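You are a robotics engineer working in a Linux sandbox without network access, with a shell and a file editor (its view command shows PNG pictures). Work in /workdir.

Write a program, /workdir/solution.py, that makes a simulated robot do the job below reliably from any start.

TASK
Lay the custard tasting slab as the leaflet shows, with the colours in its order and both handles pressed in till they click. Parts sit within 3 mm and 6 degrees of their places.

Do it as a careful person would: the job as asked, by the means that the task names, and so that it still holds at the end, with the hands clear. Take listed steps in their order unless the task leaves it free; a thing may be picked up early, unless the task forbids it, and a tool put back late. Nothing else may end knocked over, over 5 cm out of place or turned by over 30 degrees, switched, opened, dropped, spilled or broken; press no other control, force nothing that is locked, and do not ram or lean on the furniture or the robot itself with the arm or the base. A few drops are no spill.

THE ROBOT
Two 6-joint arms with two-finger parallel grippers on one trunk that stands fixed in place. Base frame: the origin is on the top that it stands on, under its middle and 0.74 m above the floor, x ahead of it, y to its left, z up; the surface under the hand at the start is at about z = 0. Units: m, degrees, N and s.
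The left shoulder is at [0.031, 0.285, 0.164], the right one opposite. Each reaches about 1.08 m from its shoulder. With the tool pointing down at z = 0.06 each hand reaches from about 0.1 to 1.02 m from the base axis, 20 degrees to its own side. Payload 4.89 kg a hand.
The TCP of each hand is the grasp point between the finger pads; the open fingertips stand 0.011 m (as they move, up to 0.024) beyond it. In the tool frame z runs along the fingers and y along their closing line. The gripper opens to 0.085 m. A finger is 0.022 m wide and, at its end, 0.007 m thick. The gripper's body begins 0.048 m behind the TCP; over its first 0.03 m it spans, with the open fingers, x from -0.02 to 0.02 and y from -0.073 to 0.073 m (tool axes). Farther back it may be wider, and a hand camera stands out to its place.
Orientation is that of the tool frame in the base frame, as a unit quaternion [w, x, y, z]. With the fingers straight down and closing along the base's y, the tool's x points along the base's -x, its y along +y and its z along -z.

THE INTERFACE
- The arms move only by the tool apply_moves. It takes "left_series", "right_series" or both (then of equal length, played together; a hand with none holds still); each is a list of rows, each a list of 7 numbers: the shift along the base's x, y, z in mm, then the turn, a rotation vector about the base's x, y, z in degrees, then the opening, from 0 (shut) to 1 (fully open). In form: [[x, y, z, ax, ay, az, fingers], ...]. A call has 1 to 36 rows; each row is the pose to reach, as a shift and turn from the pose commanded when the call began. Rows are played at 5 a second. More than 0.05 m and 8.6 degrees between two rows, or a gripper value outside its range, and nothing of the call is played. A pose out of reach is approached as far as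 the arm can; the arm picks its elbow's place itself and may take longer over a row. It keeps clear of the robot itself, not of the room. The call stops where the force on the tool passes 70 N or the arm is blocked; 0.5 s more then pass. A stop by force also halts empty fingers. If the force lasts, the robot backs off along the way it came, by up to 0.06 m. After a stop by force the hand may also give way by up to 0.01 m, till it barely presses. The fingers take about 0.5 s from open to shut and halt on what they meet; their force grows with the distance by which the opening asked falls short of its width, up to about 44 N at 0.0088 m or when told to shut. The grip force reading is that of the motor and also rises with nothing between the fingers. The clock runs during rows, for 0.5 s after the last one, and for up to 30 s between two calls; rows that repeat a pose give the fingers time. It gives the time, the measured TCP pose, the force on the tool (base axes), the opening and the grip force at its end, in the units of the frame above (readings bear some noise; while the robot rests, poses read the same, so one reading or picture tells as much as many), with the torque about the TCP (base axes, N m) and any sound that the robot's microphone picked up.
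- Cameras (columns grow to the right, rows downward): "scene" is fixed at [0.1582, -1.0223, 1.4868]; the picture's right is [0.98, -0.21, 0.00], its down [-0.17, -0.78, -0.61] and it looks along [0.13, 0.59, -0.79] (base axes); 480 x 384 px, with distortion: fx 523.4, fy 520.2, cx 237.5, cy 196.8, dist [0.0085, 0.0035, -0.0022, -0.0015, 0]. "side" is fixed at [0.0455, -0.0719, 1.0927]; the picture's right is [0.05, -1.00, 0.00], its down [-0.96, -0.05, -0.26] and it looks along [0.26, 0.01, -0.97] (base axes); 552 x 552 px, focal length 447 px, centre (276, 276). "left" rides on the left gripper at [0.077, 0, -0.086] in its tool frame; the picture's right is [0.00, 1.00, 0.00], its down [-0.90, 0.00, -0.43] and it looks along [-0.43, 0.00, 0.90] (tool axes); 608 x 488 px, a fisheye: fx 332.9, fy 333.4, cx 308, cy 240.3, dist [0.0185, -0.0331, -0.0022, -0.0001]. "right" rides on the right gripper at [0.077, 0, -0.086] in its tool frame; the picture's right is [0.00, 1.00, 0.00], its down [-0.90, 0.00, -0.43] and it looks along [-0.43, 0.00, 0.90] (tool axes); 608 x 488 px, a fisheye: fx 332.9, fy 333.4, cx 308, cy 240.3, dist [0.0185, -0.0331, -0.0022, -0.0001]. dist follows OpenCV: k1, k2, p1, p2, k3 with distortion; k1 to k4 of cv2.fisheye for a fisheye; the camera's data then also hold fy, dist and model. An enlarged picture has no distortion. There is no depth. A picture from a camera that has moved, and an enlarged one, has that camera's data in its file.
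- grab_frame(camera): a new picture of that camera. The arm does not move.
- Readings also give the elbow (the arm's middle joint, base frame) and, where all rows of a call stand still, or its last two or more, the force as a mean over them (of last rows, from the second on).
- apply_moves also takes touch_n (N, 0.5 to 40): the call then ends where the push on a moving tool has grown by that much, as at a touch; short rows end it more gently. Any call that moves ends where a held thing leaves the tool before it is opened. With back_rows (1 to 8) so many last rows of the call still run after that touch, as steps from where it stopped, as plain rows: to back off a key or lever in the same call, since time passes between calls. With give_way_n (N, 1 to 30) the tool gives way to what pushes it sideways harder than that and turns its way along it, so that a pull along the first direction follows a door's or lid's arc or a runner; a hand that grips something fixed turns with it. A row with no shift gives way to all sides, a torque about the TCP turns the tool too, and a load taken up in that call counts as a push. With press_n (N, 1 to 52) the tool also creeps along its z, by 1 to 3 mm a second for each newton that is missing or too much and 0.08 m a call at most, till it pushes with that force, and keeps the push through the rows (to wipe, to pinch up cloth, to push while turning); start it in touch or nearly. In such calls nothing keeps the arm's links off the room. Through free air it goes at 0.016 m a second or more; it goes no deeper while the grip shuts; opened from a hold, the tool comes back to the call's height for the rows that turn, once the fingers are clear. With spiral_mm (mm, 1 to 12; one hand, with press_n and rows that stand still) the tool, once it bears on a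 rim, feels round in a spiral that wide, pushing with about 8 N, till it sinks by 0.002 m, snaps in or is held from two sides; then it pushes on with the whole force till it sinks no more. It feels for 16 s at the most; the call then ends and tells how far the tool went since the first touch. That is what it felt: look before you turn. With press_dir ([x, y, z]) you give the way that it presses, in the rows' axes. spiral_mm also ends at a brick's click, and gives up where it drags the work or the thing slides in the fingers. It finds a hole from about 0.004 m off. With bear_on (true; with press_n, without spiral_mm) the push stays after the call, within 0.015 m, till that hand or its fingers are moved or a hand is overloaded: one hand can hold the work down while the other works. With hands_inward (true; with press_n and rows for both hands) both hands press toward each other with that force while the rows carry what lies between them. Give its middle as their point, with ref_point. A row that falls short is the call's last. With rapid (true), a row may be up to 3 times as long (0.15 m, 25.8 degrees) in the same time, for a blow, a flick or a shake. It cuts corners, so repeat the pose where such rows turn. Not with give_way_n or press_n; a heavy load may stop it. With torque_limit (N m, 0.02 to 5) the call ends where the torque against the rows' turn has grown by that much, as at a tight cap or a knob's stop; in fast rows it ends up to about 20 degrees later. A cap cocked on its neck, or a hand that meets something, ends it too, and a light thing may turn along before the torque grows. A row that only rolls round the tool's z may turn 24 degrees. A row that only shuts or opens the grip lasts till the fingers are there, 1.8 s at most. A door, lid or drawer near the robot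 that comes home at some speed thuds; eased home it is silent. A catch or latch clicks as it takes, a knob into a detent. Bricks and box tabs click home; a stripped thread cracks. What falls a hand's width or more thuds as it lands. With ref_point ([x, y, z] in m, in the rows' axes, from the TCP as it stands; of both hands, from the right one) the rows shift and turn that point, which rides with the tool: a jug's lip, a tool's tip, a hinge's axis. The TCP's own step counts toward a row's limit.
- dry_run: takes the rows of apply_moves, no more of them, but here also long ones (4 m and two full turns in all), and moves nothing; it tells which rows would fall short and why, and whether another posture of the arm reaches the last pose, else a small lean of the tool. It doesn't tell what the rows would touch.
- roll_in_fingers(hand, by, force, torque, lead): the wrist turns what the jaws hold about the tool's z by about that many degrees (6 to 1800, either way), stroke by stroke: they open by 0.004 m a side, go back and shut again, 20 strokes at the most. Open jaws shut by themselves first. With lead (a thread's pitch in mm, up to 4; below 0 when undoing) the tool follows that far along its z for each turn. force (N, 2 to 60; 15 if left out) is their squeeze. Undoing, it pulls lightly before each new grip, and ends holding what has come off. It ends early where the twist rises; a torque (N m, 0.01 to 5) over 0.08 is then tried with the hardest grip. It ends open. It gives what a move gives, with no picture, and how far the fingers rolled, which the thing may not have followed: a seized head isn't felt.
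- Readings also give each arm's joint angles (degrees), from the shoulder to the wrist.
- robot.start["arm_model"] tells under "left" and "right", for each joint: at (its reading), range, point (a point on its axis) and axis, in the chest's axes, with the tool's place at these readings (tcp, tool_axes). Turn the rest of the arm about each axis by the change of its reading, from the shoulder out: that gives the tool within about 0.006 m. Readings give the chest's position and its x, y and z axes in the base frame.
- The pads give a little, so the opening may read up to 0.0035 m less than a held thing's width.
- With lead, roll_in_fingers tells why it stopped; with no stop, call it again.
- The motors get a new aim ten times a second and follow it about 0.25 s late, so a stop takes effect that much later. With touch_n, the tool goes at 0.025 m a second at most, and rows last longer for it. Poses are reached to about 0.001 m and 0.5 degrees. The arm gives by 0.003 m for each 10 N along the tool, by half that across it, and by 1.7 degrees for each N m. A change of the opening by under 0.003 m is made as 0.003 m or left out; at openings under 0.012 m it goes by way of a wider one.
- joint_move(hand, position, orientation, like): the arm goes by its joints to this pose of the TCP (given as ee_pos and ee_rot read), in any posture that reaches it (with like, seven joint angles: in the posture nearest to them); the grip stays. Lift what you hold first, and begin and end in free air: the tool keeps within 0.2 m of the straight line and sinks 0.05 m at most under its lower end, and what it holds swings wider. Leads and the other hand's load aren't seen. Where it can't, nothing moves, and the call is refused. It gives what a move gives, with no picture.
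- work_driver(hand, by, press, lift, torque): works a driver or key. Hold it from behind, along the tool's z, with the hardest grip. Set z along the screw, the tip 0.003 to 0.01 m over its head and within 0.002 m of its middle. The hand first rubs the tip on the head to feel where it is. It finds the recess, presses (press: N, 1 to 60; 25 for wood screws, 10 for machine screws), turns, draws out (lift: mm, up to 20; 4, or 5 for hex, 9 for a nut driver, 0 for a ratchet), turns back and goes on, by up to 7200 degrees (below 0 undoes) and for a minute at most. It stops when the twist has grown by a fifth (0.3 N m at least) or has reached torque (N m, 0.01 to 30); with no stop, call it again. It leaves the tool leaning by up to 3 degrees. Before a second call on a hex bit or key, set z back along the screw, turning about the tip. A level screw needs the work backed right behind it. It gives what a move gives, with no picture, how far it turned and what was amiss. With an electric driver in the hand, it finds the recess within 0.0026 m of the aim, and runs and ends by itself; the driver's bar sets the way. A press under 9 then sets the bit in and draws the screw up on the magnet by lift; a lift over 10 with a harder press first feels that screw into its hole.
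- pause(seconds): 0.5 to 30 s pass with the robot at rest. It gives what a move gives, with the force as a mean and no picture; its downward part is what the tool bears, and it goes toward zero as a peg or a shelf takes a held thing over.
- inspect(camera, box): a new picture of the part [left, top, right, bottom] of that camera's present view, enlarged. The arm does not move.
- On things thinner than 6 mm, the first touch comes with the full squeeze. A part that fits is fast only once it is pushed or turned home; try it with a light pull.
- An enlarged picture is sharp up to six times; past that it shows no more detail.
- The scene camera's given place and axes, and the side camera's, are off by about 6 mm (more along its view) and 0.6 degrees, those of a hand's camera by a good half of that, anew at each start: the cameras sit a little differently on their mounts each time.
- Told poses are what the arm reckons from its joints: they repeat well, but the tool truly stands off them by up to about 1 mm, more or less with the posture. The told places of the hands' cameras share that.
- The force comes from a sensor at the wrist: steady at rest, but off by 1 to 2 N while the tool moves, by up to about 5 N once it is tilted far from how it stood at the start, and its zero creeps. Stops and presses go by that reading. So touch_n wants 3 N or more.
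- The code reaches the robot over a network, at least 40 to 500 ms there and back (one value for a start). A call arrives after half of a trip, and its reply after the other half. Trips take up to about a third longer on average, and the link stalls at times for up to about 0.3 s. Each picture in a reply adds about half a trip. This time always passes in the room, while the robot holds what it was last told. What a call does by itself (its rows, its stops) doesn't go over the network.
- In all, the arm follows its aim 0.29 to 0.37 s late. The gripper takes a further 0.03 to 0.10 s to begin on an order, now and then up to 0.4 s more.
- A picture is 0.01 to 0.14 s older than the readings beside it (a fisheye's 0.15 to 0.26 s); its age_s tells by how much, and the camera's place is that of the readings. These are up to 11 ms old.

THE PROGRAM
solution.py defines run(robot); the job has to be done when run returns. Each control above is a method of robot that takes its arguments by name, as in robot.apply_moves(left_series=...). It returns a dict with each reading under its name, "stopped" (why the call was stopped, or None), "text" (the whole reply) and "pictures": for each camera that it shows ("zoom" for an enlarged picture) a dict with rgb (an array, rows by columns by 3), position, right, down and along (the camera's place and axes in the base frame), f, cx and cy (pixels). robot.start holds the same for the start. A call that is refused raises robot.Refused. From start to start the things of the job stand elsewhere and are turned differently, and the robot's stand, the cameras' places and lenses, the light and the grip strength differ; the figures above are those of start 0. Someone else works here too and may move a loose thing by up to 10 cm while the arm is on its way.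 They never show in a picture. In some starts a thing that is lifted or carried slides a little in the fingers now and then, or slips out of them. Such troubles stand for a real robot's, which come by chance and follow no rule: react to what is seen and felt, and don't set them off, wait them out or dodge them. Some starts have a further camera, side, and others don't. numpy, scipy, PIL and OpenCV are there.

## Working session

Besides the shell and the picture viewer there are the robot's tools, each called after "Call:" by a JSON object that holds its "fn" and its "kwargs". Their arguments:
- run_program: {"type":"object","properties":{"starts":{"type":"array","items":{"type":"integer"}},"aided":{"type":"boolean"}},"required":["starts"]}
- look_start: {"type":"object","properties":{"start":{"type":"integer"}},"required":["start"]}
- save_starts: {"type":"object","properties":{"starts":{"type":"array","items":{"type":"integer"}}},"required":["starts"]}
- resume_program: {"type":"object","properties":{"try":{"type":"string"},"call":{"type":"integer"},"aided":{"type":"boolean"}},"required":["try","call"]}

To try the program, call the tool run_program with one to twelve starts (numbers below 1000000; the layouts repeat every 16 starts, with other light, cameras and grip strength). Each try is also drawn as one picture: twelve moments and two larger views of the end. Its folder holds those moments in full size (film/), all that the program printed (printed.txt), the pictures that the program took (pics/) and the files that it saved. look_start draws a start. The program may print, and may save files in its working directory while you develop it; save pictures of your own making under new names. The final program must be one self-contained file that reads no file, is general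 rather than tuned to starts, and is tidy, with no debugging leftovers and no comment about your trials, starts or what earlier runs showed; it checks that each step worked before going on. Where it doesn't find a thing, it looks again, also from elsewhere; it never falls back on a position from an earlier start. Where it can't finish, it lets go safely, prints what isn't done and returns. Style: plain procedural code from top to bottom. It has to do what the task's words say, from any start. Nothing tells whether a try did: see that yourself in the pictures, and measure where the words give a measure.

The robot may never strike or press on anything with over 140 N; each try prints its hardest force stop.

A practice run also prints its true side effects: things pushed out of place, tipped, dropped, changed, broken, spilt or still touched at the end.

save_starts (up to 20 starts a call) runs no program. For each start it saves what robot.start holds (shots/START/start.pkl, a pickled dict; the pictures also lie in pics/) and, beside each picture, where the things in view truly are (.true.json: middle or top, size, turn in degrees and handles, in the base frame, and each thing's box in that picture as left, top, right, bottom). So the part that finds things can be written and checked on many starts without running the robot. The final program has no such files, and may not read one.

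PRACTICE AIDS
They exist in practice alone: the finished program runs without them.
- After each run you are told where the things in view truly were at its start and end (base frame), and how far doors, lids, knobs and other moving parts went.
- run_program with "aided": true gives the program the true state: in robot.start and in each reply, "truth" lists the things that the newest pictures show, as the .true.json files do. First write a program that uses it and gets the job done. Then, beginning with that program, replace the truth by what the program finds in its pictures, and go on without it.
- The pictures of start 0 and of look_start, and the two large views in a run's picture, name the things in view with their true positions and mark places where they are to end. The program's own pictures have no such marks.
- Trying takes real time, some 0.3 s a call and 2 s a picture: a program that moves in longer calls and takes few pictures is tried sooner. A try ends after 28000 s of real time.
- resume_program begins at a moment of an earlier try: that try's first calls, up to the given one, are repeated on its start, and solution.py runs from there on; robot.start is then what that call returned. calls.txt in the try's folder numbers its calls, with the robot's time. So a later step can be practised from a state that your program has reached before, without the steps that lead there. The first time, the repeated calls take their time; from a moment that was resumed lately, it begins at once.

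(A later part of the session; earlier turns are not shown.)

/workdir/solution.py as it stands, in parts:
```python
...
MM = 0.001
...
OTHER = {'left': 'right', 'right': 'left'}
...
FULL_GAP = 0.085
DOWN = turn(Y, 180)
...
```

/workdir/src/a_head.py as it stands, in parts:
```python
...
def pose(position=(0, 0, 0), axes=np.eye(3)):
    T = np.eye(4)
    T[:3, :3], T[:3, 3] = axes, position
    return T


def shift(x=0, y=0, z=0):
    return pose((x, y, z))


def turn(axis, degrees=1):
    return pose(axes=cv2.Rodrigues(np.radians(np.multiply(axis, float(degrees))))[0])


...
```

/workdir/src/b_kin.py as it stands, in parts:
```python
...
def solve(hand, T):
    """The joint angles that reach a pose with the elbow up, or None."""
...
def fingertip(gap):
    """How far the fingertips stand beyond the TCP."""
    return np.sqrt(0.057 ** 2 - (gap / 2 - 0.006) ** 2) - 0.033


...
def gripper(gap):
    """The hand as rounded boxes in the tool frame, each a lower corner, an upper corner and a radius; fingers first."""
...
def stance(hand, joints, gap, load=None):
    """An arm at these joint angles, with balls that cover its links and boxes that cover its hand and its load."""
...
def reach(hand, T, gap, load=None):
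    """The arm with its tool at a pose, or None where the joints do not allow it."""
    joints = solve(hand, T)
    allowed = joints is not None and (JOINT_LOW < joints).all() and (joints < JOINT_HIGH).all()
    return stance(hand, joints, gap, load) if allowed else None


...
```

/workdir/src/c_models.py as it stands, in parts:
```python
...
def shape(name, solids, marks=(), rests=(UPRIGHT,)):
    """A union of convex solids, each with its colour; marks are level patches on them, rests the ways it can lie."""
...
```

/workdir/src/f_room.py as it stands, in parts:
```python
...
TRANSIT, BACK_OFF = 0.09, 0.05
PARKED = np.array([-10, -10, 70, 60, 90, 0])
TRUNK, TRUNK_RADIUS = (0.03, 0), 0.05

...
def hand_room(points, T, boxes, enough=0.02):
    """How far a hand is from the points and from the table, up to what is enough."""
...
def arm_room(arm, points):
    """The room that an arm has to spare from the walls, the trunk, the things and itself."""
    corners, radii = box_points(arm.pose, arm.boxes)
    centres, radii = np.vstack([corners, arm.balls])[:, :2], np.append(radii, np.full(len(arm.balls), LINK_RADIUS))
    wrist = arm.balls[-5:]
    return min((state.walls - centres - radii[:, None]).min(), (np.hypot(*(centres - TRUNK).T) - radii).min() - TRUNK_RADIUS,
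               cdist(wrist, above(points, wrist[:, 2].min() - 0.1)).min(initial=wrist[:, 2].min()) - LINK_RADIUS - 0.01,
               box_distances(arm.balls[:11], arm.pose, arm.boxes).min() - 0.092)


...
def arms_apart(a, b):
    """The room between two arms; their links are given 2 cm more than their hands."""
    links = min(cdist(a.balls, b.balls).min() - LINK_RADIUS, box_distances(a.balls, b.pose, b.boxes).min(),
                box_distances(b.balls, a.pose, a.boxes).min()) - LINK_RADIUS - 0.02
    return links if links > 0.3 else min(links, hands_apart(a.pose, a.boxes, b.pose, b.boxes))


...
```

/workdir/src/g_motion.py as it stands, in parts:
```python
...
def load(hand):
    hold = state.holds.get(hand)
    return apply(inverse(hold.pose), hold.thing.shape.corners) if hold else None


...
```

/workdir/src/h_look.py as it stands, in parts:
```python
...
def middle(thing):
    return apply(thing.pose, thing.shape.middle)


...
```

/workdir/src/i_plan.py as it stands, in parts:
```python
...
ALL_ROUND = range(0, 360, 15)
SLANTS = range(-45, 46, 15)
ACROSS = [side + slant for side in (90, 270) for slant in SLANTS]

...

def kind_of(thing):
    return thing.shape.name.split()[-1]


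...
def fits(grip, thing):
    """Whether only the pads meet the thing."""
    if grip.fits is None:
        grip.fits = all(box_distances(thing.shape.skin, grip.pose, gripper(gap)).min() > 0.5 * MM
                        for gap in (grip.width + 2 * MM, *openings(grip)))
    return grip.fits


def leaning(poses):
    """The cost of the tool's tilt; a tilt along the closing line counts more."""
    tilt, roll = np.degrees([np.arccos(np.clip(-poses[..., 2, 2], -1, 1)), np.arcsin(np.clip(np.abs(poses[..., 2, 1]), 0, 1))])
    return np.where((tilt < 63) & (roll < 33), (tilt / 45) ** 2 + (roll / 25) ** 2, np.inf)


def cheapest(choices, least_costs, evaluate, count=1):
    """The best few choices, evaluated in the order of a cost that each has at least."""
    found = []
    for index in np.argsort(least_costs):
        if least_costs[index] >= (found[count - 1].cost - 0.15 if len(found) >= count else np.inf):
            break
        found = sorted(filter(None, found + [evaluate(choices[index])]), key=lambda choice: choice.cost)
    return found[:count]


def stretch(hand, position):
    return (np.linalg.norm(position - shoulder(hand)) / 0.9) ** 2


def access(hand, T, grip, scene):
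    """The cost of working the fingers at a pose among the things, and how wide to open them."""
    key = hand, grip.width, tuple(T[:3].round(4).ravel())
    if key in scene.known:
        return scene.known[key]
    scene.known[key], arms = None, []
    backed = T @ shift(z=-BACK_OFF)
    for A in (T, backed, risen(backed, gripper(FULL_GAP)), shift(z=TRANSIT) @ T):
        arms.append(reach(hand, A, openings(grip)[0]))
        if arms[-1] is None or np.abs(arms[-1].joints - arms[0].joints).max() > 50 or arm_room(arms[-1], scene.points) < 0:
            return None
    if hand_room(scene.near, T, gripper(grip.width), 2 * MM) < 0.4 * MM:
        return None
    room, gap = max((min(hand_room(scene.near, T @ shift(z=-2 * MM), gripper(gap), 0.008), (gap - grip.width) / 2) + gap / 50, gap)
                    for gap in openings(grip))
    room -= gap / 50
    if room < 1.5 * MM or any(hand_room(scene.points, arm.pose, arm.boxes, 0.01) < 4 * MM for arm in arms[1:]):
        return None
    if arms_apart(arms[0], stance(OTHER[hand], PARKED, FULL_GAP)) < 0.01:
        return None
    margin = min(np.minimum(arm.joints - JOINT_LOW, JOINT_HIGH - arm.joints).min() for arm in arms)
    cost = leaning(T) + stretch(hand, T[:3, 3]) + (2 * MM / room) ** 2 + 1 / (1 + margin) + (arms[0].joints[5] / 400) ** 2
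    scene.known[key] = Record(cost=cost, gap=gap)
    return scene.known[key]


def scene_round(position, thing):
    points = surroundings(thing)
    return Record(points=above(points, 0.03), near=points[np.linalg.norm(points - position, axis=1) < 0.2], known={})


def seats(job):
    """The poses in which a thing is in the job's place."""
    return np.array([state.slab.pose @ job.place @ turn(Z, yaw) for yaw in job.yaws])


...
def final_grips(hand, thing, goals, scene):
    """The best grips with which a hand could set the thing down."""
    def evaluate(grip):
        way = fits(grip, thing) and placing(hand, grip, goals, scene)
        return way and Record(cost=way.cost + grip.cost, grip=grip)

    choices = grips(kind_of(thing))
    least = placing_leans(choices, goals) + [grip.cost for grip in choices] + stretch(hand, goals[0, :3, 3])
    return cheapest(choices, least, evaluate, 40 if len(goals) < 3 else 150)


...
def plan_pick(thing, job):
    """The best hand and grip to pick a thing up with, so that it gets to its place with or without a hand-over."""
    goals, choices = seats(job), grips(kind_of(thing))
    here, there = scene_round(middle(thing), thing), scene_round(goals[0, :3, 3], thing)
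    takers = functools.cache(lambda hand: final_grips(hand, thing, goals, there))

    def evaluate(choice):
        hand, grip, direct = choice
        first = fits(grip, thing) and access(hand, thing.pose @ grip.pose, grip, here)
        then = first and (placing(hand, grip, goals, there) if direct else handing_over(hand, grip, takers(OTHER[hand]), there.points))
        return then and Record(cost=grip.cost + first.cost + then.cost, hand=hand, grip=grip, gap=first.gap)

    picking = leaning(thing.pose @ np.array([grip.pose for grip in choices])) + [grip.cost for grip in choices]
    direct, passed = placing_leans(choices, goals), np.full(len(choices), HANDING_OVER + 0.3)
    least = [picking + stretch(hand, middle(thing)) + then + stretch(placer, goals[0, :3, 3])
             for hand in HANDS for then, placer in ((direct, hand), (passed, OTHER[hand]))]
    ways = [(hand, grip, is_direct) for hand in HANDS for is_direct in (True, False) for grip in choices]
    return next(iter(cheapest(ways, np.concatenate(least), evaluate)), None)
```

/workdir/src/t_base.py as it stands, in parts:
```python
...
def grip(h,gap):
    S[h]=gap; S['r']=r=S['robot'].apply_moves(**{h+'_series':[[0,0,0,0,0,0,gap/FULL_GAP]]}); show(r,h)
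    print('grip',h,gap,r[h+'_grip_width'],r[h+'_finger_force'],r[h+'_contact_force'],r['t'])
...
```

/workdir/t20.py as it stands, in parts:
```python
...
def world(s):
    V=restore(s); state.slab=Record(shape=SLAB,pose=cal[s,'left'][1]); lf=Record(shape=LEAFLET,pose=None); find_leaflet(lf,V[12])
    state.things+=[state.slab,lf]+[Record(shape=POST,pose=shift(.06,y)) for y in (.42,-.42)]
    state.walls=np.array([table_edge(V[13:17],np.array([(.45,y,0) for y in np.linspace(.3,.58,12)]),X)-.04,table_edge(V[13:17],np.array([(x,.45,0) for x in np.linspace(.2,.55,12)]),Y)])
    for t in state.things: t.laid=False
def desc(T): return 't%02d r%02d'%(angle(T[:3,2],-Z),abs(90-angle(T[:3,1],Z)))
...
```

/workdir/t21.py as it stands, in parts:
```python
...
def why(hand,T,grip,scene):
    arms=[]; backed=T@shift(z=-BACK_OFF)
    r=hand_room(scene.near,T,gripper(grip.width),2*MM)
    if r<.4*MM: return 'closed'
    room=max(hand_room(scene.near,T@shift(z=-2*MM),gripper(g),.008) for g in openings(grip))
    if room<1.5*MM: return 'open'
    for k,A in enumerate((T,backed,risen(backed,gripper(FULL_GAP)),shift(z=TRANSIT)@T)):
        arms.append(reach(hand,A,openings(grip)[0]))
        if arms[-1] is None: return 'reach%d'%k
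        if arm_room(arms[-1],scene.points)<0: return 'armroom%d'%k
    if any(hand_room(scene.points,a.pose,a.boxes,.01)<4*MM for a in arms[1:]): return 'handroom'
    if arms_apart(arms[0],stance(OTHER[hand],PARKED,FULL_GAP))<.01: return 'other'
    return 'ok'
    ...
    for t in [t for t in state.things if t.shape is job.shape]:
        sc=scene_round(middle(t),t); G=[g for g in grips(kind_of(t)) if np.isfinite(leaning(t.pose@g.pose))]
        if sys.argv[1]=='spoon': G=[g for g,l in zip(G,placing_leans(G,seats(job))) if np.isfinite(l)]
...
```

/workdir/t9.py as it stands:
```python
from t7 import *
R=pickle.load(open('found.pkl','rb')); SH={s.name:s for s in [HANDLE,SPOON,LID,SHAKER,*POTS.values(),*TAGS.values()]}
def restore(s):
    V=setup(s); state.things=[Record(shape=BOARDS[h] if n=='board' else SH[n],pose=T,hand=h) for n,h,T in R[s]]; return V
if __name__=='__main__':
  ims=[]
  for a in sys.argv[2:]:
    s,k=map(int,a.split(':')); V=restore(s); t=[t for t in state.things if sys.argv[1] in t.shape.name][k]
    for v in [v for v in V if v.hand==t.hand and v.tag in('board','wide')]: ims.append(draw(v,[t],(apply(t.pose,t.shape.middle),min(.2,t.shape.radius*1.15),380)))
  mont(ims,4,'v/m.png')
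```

View /workdir/v/m.png

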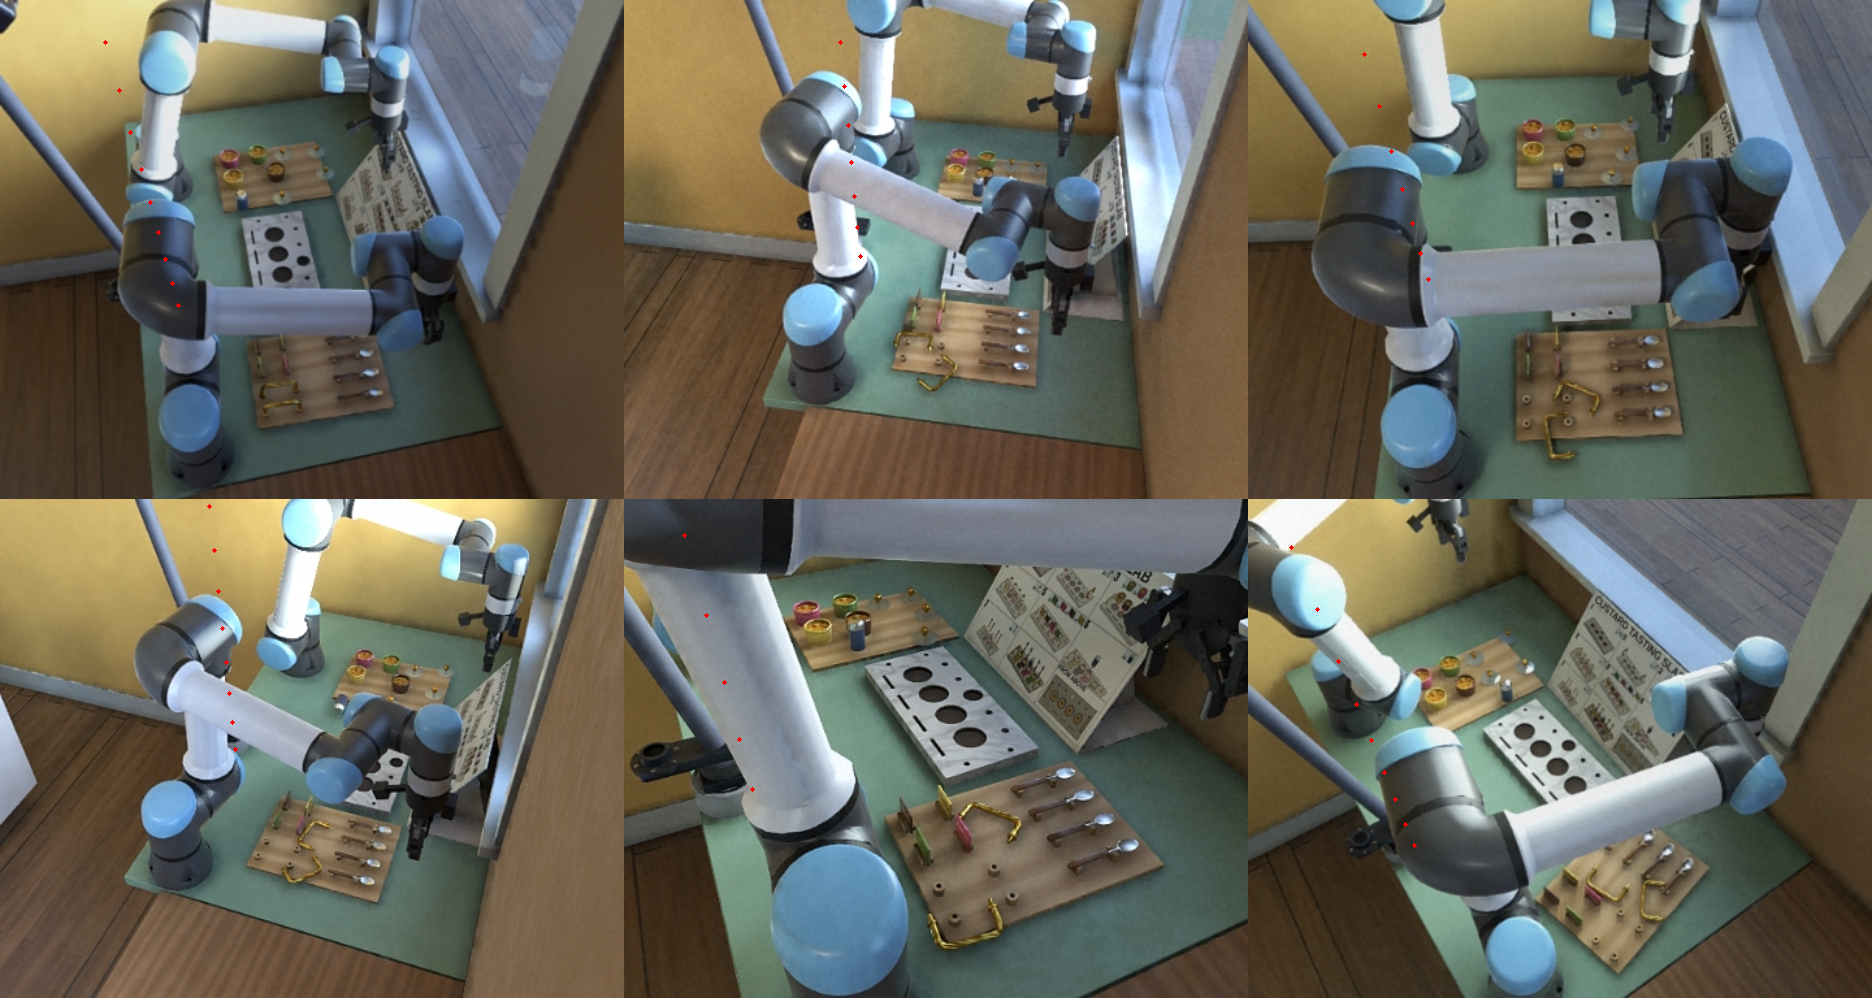

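```bash
cd /workdir && python - <<'E'
from dev import *
for s,us in ((0,[(2,97),(118,246)]),(2,[(1252-1248,35),(1335-1248,158)]),(1,[(750-624,2),(785-624,85)]),(5,[(628-624,640-499),(715-624,745-499)])):
    J=json.load(open(f'shots/{s}/pics/000_scene.json')); R=np.array([J['right'],J['down'],J['along']]); e=np.array(J['position'])
    for u in us:
        d=R.T@np.r_[(np.array(u)/1.3-[J['cx'],J['cy']])/J['f'],1]; print(s,(e-d*e[1]/d[1]).round(3))
E
python - <<'E'
def sub(f,a,b):
    s=open(f).read(); assert a in s,(f,a); open(f,'w').write(s.replace(a,b,1))
f='/workdir/src/i_plan.py'
s=open(f).read()
a=s.index("ACROSS = "); b=s.index("def kind_of")
s=s[:a]+'''

def leaning(poses):
    """The cost of the tool's tilt; a tilt along the closing line counts more."""
    tilt, roll = np.degrees([np.arccos(np.clip(-poses[..., 2, 2], -1, 1)), np.arcsin(np.clip(np.abs(poses[..., 2, 1]), 0, 1))])
    return np.where((tilt < 63) & (roll < 33), (tilt / 45) ** 2 + (roll / 25) ** 2, np.inf)


def grips(thing, poses):
    """The grips on a thing that keep the hand upright enough when the thing has one of these poses."""
    found = []

    def pinch(point, width, depths, leans, cost=0, axes=UPRIGHT, rolls=None, rod=False, final=True):
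        # The fingertips reach so deep beyond the point; the hand rolls about the axes' z and leans away from it.
        point, up = np.multiply(point, MM), (poses[0] @ axes)[2]
        rolls = rolls or np.add(ALL_ROUND, np.degrees(np.arctan2(up[1], up[0])))
        bases = np.array([pose(point) @ axes @ turn(Z, roll) for roll in rolls])
        for (rank, depth), lean in itertools.product(enumerate(depths), leans):
            tools = bases @ turn(Y, lean) @ DOWN @ shift(z=depth * MM - fingertip(width * MM))
            found.extend(Record(pose=G, point=point, width=width * MM, rod=axes[:3, 2] * rod, final=final, cost=cost + 0.2 * rank, fits=None)
                         for G in tools[np.isfinite(leaning(poses[:, None] @ tools).min(0))])

    if kind_of(thing) == 'pot':
        pinch((0, 0, 30), 56.4, [15], SLANTS)
    elif kind_of(thing) == 'lid':
        pinch((0, 0, 24.5), 16, [7, 4], SLANTS)
        pinch((0, 0, 7.5), 56, [5], range(90, 271, 15), 1, final=False)
    elif kind_of(thing) == 'shaker':
        for z in (44, 30, 16):
            pinch((0, 0, z), 32.6, [12, 7], ALL_ROUND, (44 - z) / 150)
    elif kind_of(thing) == 'tag':
        pinch((0, 0, 28), 3, [9], SLANTS, rolls=(0, 180))
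        pinch((0, 0, 10), 3, [8], range(75, 286, 15), 0.5, rolls=(0, 180), final=False)
        pinch((0, 0, 10), 43.6, [0.6], (0, 180), 1, turn(X, 90), (90, 270), final=False)
    elif kind_of(thing) == 'spoon':
        for z in (-1, -12, -25, -38):
            pinch((0, 0, z), 8.8, [7, 3], ALL_ROUND, abs(z + 12) / 100, rod=True)
    else:
        for slant in (0, -10, 10, -20, 20, -30, 30):
            depths = (np.array([9, 6, 4.2, 3.2]) - 11 * np.sin(np.radians(abs(slant)))) / np.cos(np.radians(slant))
            for y in (0, -10, 10, -19, 19):
                pinch((0, y, 0), 9, depths, (90 + slant, 270 + slant), abs(y) / 60, turn(X, 90), rod=True, final=abs(y) <= 10)
            for y in (-40, 40):
                pinch((0, y, -20), 9, depths, (90 + slant, 270 + slant), 1, rod=True, final=False)
    return found


'''+s[b:]
a=s.rindex("def leaning"); b=s.index("def cheapest"); s=s[:a]+s[b:]
open(f,'w').write(s)
sub(f,"> 0.5 * MM\n                        for gap in (grip.width + 2 * MM,","> 0.2 * MM\n                        for gap in (grip.width + 3 * MM,")
sub(f,"if hand_room(scene.near, T, gripper(grip.width), 2 * MM) < 0.4 * MM:","if hand_room(scene.near, T, gripper(grip.width), MM) < 0.1 * MM:")
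sub(f,"choices = grips(kind_of(thing))\n    least","choices = [grip for grip in grips(thing, goals[:1]) if grip.final]\n    least")
sub(f,"goals, choices = seats(job), grips(kind_of(thing))","goals, choices = seats(job), grips(thing, thing.pose[None])")
f='/workdir/src/f_room.py'
sub(f,"TRUNK, TRUNK_RADIUS = (0.03, 0), 0.05","TRUNK = np.linspace((0.01, 0, 0.03), (-0.25, 0, 0.9), 25)")
sub(f,"np.vstack([corners, arm.balls])[:, :2], np","np.vstack([corners, arm.balls]), np")
sub(f,"(state.walls - centres - radii[:, None]).min(), (np.hypot(*(centres - TRUNK).T) - radii).min() - TRUNK_RADIUS,","(state.walls - centres[:, :2] - radii[:, None]).min(), (cdist(TRUNK, centres) - radii).min() - 0.055,")
sub('/workdir/t21.py',"[g for g in grips(kind_of(t)) if np.isfinite(leaning(t.pose@g.pose))]","grips(t,t.pose[None])")
sub('/workdir/t21.py',"r<.4*MM","r<.1*MM")
E
export OMP_NUM_THREADS=1 OPENBLAS_NUM_THREADS=1; python t21.py handle 33 30; (python t20.py 33 18 19 20 21 22 > v/a.txt & python t20.py 23 25 26 27 30 31 > v/b.txt; wait); cat v/a.txt v/b.txt | grep -v 'spoon r 4'
```

```text
0 [-0.166  0.     0.719]
0 [-0.065  0.     0.275]
2 [-0.123  0.     0.639]
2 [-0.072  0.     0.388]
1 [-0.158  0.     0.676]
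1 [-0.109 -0.     0.492]
5 [-0.065  0.     0.288]
5 [-0.004  0.     0.102]
33 [ 0.243 -0.293  0.015] low 0.0089 1960 1678
   left Counter({'closed': 1520, 'open': 68, 'other': 46, 'ok': 30, 'armroom1': 6, 'armroom0': 6, 'handroom': 2}) Counter({'[-10.   0.]': 12, '[-19.   0.]': 10, '[0. 0.]': 8})
   right Counter({'closed': 1520, 'reach0': 68, 'open': 68, 'ok': 22}) Counter({'[ 40. -20.]': 8, '[-10.   0.]': 6, '[-19.   0.]': 4, '[0. 0.]': 4})
33 [ 0.313 -0.378  0.012] low -0.0001 1960 1614
   left Counter({'closed': 840, 'ok': 260, 'reach0': 229, 'open': 196, 'reach1': 61, 'other': 20, 'armroom0': 8}) Counter({'[ 40. -20.]': 60, '[-19.   0.]': 54, '[-10.   0.]': 44, '[19.  0.]': 38, '[10.  0.]': 32, '[0. 0.]': 28, '[-40. -20.]': 4})
   right Counter({'closed': 840, 'ok': 375, 'open': 196, 'reach0': 194, 'armroom3': 6, 'armroom2': 2, 'armroom1': 1}) Counter({'[ 40. -20.]': 75, '[0. 0.]': 66, '[-10.   0.]': 66, '[19.  0.]': 62, '[10.  0.]': 60, '[-19.   0.]': 42, '[-40. -20.]': 4})
30 [ 0.203 -0.365  0.012] low 0.0007 1960 1638
   left Counter({'closed': 1361, 'open': 128, 'other': 71, 'reach0': 41, 'ok': 18, 'armroom0': 15, 'armroom1': 2, 'reach1': 2}) Counter({'[-19.   0.]': 7, '[ 40. -20.]': 4, '[-10.   0.]': 4, '[0. 0.]': 3})
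   right Counter({'closed': 1361, 'open': 128, 'reach0': 114, 'armroom0': 32, 'armroom3': 3}) Counter()
30 [ 0.318 -0.266  0.015] low 0.0086 1960 1678
   left Counter({'closed': 1534, 'ok': 70, 'open': 60, 'other': 14}) Counter({'[-40. -20.]': 42, '[ 40. -20.]': 28})
   right Counter({'closed': 1534, 'open': 60, 'ok': 44, 'reach0': 40}) Counter({'[-40. -20.]': 23, '[ 40. -20.]': 21})
start 33 [0.638 0.735]
   handle r 4.5 [-19.   0.] g16 t10 r00 HO [10.  0.] t10 r00 3.3s
   handle r 4.5 [19.  0.] g16 t10 r00 HO [-10.   0.] t00 r00 14.4s
start 18 [0.665 0.73 ]
   handle r 4.5 [-19.   0.] g16 t10 r00 HO [10.  0.] t09 r00 10.1s
   handle l 5.0 [19.  0.] g16 t06 r00 HO [-10.   0.] t20 r00 17.4s
start 19 [0.665 0.73 ]
   handle r 4.7 [-40. -20.] g16 t06 r00 HO [0. 0.] t10 r00 3.3s
   handle r 4.8 [19.  0.] g16 t10 r00 HO [-10.   0.] t10 r00 17.9s
   shaker l 3.0 [ 0. 44.] g16 t44 r00 > t45 r00 1.5 1.1s
start 20 [0.645 0.73 ]
   handle r 4.5 [19.  0.] g8 t10 r00 HO [-10.   0.] t10 r00 12.3s
   handle r 5.1 [-40. -20.] g8 t15 r00 HO [0. 0.] t09 r00 3.9s
start 21 [0.66  0.734]
   handle r 4.4 [-19.   0.] g16 t10 r00 HO [10.  0.] t10 r00 26.4s
   handle r 5.2 [19.  0.] g16 t30 r00 HO [-10.   0.] t00 r00 10.7s
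start 22 [0.665 0.68 ]
   handle r 4.7 [ 40. -20.] g16 t06 r00 HO [0. 0.] t10 r00 4.0s
   handle r 4.8 [-19.   0.] g16 t09 r00 HO [10.  0.] t10 r00 15.3s
   brown tag r 1.8 [ 0. 28.] g16 t29 r01 > t29 r00 0.9 0.1s
  NONE green tag [ 0.216 -0.36   0.027] 0.0s
start 23 [0.66  0.735]
   handle r 4.6 [-19.   0.] g16 t09 r00 HO [10.  0.] t10 r00 4.4s
  NONE handle [ 0.221 -0.376  0.012] 2.6s
start 25 [0.668 0.73 ]
   handle r 4.5 [19.  0.] g16 t10 r00 HO [-10.   0.] t09 r00 22.0s
   handle r 4.7 [-19.   0.] g16 t09 r00 HO [10.  0.] t10 r00 18.8s
   shaker l 3.9 [ 0. 16.] g16 t14 r00 HO [ 0. 44.] t00 r00 10.1s
start 26 [0.665 0.63 ]
   handle r 4.8 [ 40. -20.] g16 t11 r00 HO [0. 0.] t09 r00 3.5s
   green tag r 1.8 [ 0. 28.] g16 t30 r01 > t30 r00 0.8 0.1s
start 27 [0.66 0.68]
   handle r 4.7 [-19.   0.] g16 t10 r00 HO [10.  0.] t10 r00 10.6s
   handle r 4.6 [19.  0.] g16 t13 r00 HO [-10.   0.] t00 r00 17.0s
   shaker r 3.9 [ 0. 30.] g16 t44 r00 > t44 r00 1.8 7.4s
start 30 [0.655 0.73 ]
   handle r 5.0 [-40. -20.] g16 t07 r00 HO [0. 0.] t10 r00 4.8s
   handle l 6.7 [ 40. -20.] g16 t16 r14 HO [0. 0.] t00 r00 6.6s
start 31 [0.675 0.73 ]
   handle r 4.8 [19.  0.] g8 t30 r00 HO [-10.   0.] t00 r00 4.2s
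   spoon r 3.9 [  0. -25.] g16 t00 r00 HO [ 0. -1.] t00 r00 6.0s
   spoon r 3.9 [  0. -25.] g16 t01 r00 HO [ 0. -1.] t00 r00 4.0s
```

```bash
cd /workdir && export OMP_NUM_THREADS=1 OPENBLAS_NUM_THREADS=1; python t21.py 'green tag' 22; python t21.py handle 23; cat > t22.py <<'E'
from t21 import *
world(22); t=[t for t in state.things if t.shape.name=='green tag'][0]; sc=scene_round(middle(t),t)
for g in grips(t,t.pose[None]):
    if not g.final: continue
    T=t.pose@g.pose; a=reach('left',T,.02)
    print(desc(T),T[:3,2].round(2),solve('left',T) is not None and solve('left',T).round(),why('left',T,g,sc),a and [round(arms_apart(a,stance('right',np.array([j,-10,70,60,90,0]),FULL_GAP)),3) for j in (-10,10,30)], '|',why('right',T,g,sc),solve('right',T) is not None and solve('right',T).round())
E
python t22.py
```

```text
22 [ 0.216 -0.36   0.027] low 0.0095 14 14
   left Counter({'reach0': 9, 'other': 5}) Counter()
   right Counter({'reach0': 13, 'armroom0': 1}) Counter()
23 [ 0.221 -0.376  0.012] low 0.0003 1960 1594
   left Counter({'closed': 1506, 'reach0': 44, 'other': 22, 'open': 17, 'armroom0': 3, 'handroom': 2}) Counter()
   right Counter({'closed': 1506, 'reach0': 63, 'open': 17, 'armroom3': 6, 'armroom0': 2}) Counter()
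23 [ 0.35  -0.292  0.015] low 0.0085 1960 1678
   left Counter({'closed': 1538, 'ok': 78, 'open': 56, 'other': 4, 'reach2': 2}) Counter({'[-40. -20.]': 36, '[ 40. -20.]': 22, '[-19.   0.]': 18, '[-10.   0.]': 2})
   right Counter({'closed': 1538, 'open': 56, 'ok': 48, 'reach0': 36}) Counter({'[-19.   0.]': 18, '[-40. -20.]': 17, '[ 40. -20.]': 11, '[-10.   0.]': 2})
t45 r00 [ 0.16 -0.69 -0.7 ] [ 66.  45. 100. 189.  82.  -7.] other [np.float32(-0.021), np.float32(0.02), np.float32(0.021)] | reach0 [ 34. -10. 158. 128. 132. 118.]
t44 r00 [-0.16  0.68 -0.71] False reach0 None | reach0 [ -66.  -25.  156.   87.   83. -172.]
t30 r00 [ 0.11 -0.49 -0.86] [ 67.  42.  92. 164.  85.  -8.] other [np.float32(-0.029), np.float32(0.015), np.float32(0.015)] | reach0 [ 19. -28. 162. 131. 120.  97.]
t29 r00 [-0.12  0.48 -0.87] False reach0 None | reach0 [ -62.  -46.  159.   84.   83. -167.]
t15 r00 [ 0.05 -0.26 -0.96] [ 68.  43.  80. 138.  87.  -8.] other [np.float64(-0.034), np.float64(0.007), np.float32(0.011)] | reach0 [ -3. -49. 164. 119. 105.  73.]
t14 r00 [-0.06  0.24 -0.97] [ 69.  60.  40.  85.  91. 173.] reach0 None | reach0 [ -52.  -63.  160.   84.   84. -156.]
t00 r00 [-0.01 -0.01 -1.  ] [ 69.  49.  64. 113.  90.  -8.] other [np.float64(-0.04), np.float64(0.008), np.float32(0.008)] | reach0 [-31. -65. 162.  97.  91.  46.]
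t00 r00 [-0.01 -0.01 -1.  ] [ 69.  49.  64. 113.  90. 172.] reach0 None | reach0 [ -31.  -65.  162.   97.   91. -134.]
t14 r00 [-0.06  0.24 -0.97] [69. 60. 40. 85. 91. -7.] other [np.float64(-0.012), np.float32(0.007), np.float32(0.007)] | reach0 [-52. -63. 160.  84.  84.  24.]
t15 r00 [ 0.05 -0.26 -0.96] [ 68.  43.  80. 138.  87. 172.] reach0 None | reach0 [  -3.  -49.  164.  119.  105. -107.]
t29 r00 [-0.12  0.48 -0.87] False reach0 None | reach0 [-62. -46. 159.  84.  83.  13.]
t30 r00 [ 0.11 -0.49 -0.86] [ 67.  42.  92. 164.  85. 172.] reach0 None | reach0 [ 19. -28. 162. 131. 120. -83.]
t44 r00 [-0.16  0.68 -0.71] False reach0 None | armroom0 [-66. -25. 156.  87.  83.   8.]
t45 r00 [ 0.16 -0.69 -0.7 ] [ 66.  45. 100. 189.  82. 173.] reach0 None | reach0 [ 34. -10. 158. 128. 132. -62.]
```

```bash
cd /workdir && export OMP_NUM_THREADS=1 OPENBLAS_NUM_THREADS=1; python - <<'E'
def sub(f,a,b):
    s=open(f).read(); assert a in s,(f,a); open(f,'w').write(s.replace(a,b,1))
sub('src/f_room.py',"[-10, -10, 70, 60, 90, 0]","[15, -25, 65, 40, 90, 0]")
sub('src/f_room.py',"(0.01, 0, 0.03), (-0.25, 0, 0.9)","(0.01, 0, 0.03), (-0.2, 0, 0.9)")
f='src/i_plan.py'
sub(f,"if arms_apart(arms[0], stance(OTHER[hand], PARKED, FULL_GAP)) < 0.01:\n        return None","apart = min(arms_apart(arm, stance(OTHER[hand], PARKED, FULL_GAP)) for arm in arms[::2])\n    if apart < 3 * MM:\n        return None")
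sub(f,"+ 1 / (1 + margin) +","+ 1 / (1 + margin) + 2 * MM / apart +")
sub(f,"""        if least_costs[index] >= (found[count - 1].cost - 0.15 if len(found) >= count else np.inf):
            break""","""        if least_costs[index] >= (found[count - 1].cost - 0.15 if len(found) >= count else np.inf) or len(found) > count + 20:
            break""")
sub('src/f_room.py',"return links if links > 0.3 else","return links if links > 0.2 else")
sub('t21.py',"FULL_GAP))<.01","FULL_GAP))<.003")
E
python -m cProfile -s tottime t20.py 22 23 | head -45
```

```text
start 22 [0.665 0.68 ]
   handle r 4.8 [ 40. -20.] g16 t06 r00 HO [0. 0.] t10 r00 4.9s
   handle r 4.8 [-19.   0.] g16 t09 r00 HO [10.  0.] t10 r00 17.9s
   green tag l 1.7 [ 0. 28.] g16 t00 r00 > t00 r00 0.6 0.1s
   spoon r 4.0 [  0. -25.] g16 t00 r00 HO [ 0. -1.] t00 r00 5.0s
   spoon r 4.1 [  0. -25.] g16 t00 r00 HO [ 0. -1.] t00 r00 8.4s
   spoon r 4.2 [  0. -25.] g16 t00 r00 HO [ 0. -1.] t00 r00 7.9s
   spoon r 4.2 [  0. -25.] g16 t00 r00 HO [ 0. -1.] t00 r00 6.9s
start 23 [0.66  0.735]
   handle r 4.6 [-19.   0.] g16 t09 r00 HO [10.  0.] t10 r00 5.6s
   handle l 5.2 [ 40. -20.] g16 t01 r00 HO [0. 0.] t10 r00 2.3s
   spoon r 4.0 [  0. -25.] g16 t01 r00 HO [ 0. -1.] t00 r00 6.4s
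   spoon r 4.1 [  0. -25.] g16 t01 r00 HO [ 0. -1.] t00 r00 4.1s
   spoon r 4.1 [  0. -25.] g16 t01 r00 HO [ 0. -1.] t00 r00 3.3s
   spoon r 4.2 [  0. -25.] g16 t01 r00 HO [ 0. -1.] t00 r00 3.8s
         14747850 function calls (14722058 primitive calls) in 87.988 seconds

   Ordered by: internal time

   ncalls  tottime  percall  cumtime  percall filename:lineno(function)
   137504   34.776    0.000   57.578    0.000 b_kin:95(box_distances)
   989487   25.874    0.000   25.874    0.000 {method 'reduce' of 'numpy.ufunc' objects}
   112072    2.290    0.000    4.010    0.000 b_kin:89(box_points)
    21405    2.235    0.000    9.786    0.000 f_room:33(hand_room)
   135449    1.424    0.000    1.445    0.000 a_head:46(apply)
    34279    1.232    0.000    2.232    0.000 b_kin:35(solve)
     4872    1.172    0.000    1.172    0.000 {method 'argsort' of 'numpy.ndarray' objects}
    96155    1.081    0.000    1.847    0.000 function_base.py:26(linspace)
    32049    0.743    0.000    2.101    0.000 b_kin:24(forward)
    32049    0.538    0.000    5.151    0.000 b_kin:73(stance)
    51913    0.533    0.000    0.533    0.000 {built-in method scipy.spatial._distance_pybind.cdist_euclidean}
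      256    0.525    0.002    1.022    0.004 d_vision:128(boldest_step)
       17    0.511    0.030    2.085    0.123 c_models:30(shape)
   125590    0.507    0.000    1.037    0.000 _linalg.py:2623(norm)
    23306    0.492    0.000    3.181    0.000 f_room:42(arm_room)
   128196    0.421    0.000    0.421    0.000 b_kin:28(<genexpr>)
   157847    0.318    0.000    0.432    0.000 _twodim_base_impl.py:176(eye)
      656    0.317    0.000    1.569    0.002 d_vision:34(hidden)
   103577    0.315    0.000    0.970    0.000 a_head:50(unit)
    39568    0.291    0.000    0.291    0.000 {Rodrigues}
   415662    0.283    0.000    0.284    0.000 {built-in method numpy.array}
    65874    0.282    0.000    0.362    0.000 b_kin:18(arm_plane)
    14558    0.280    0.000    0.435    0.000 i_plan:11(leaning)
     9286    0.269    0.000   18.402    0.002 i_plan:86(access)
       34    0.264    0.008    0.264    0.008 {imdecode}
```

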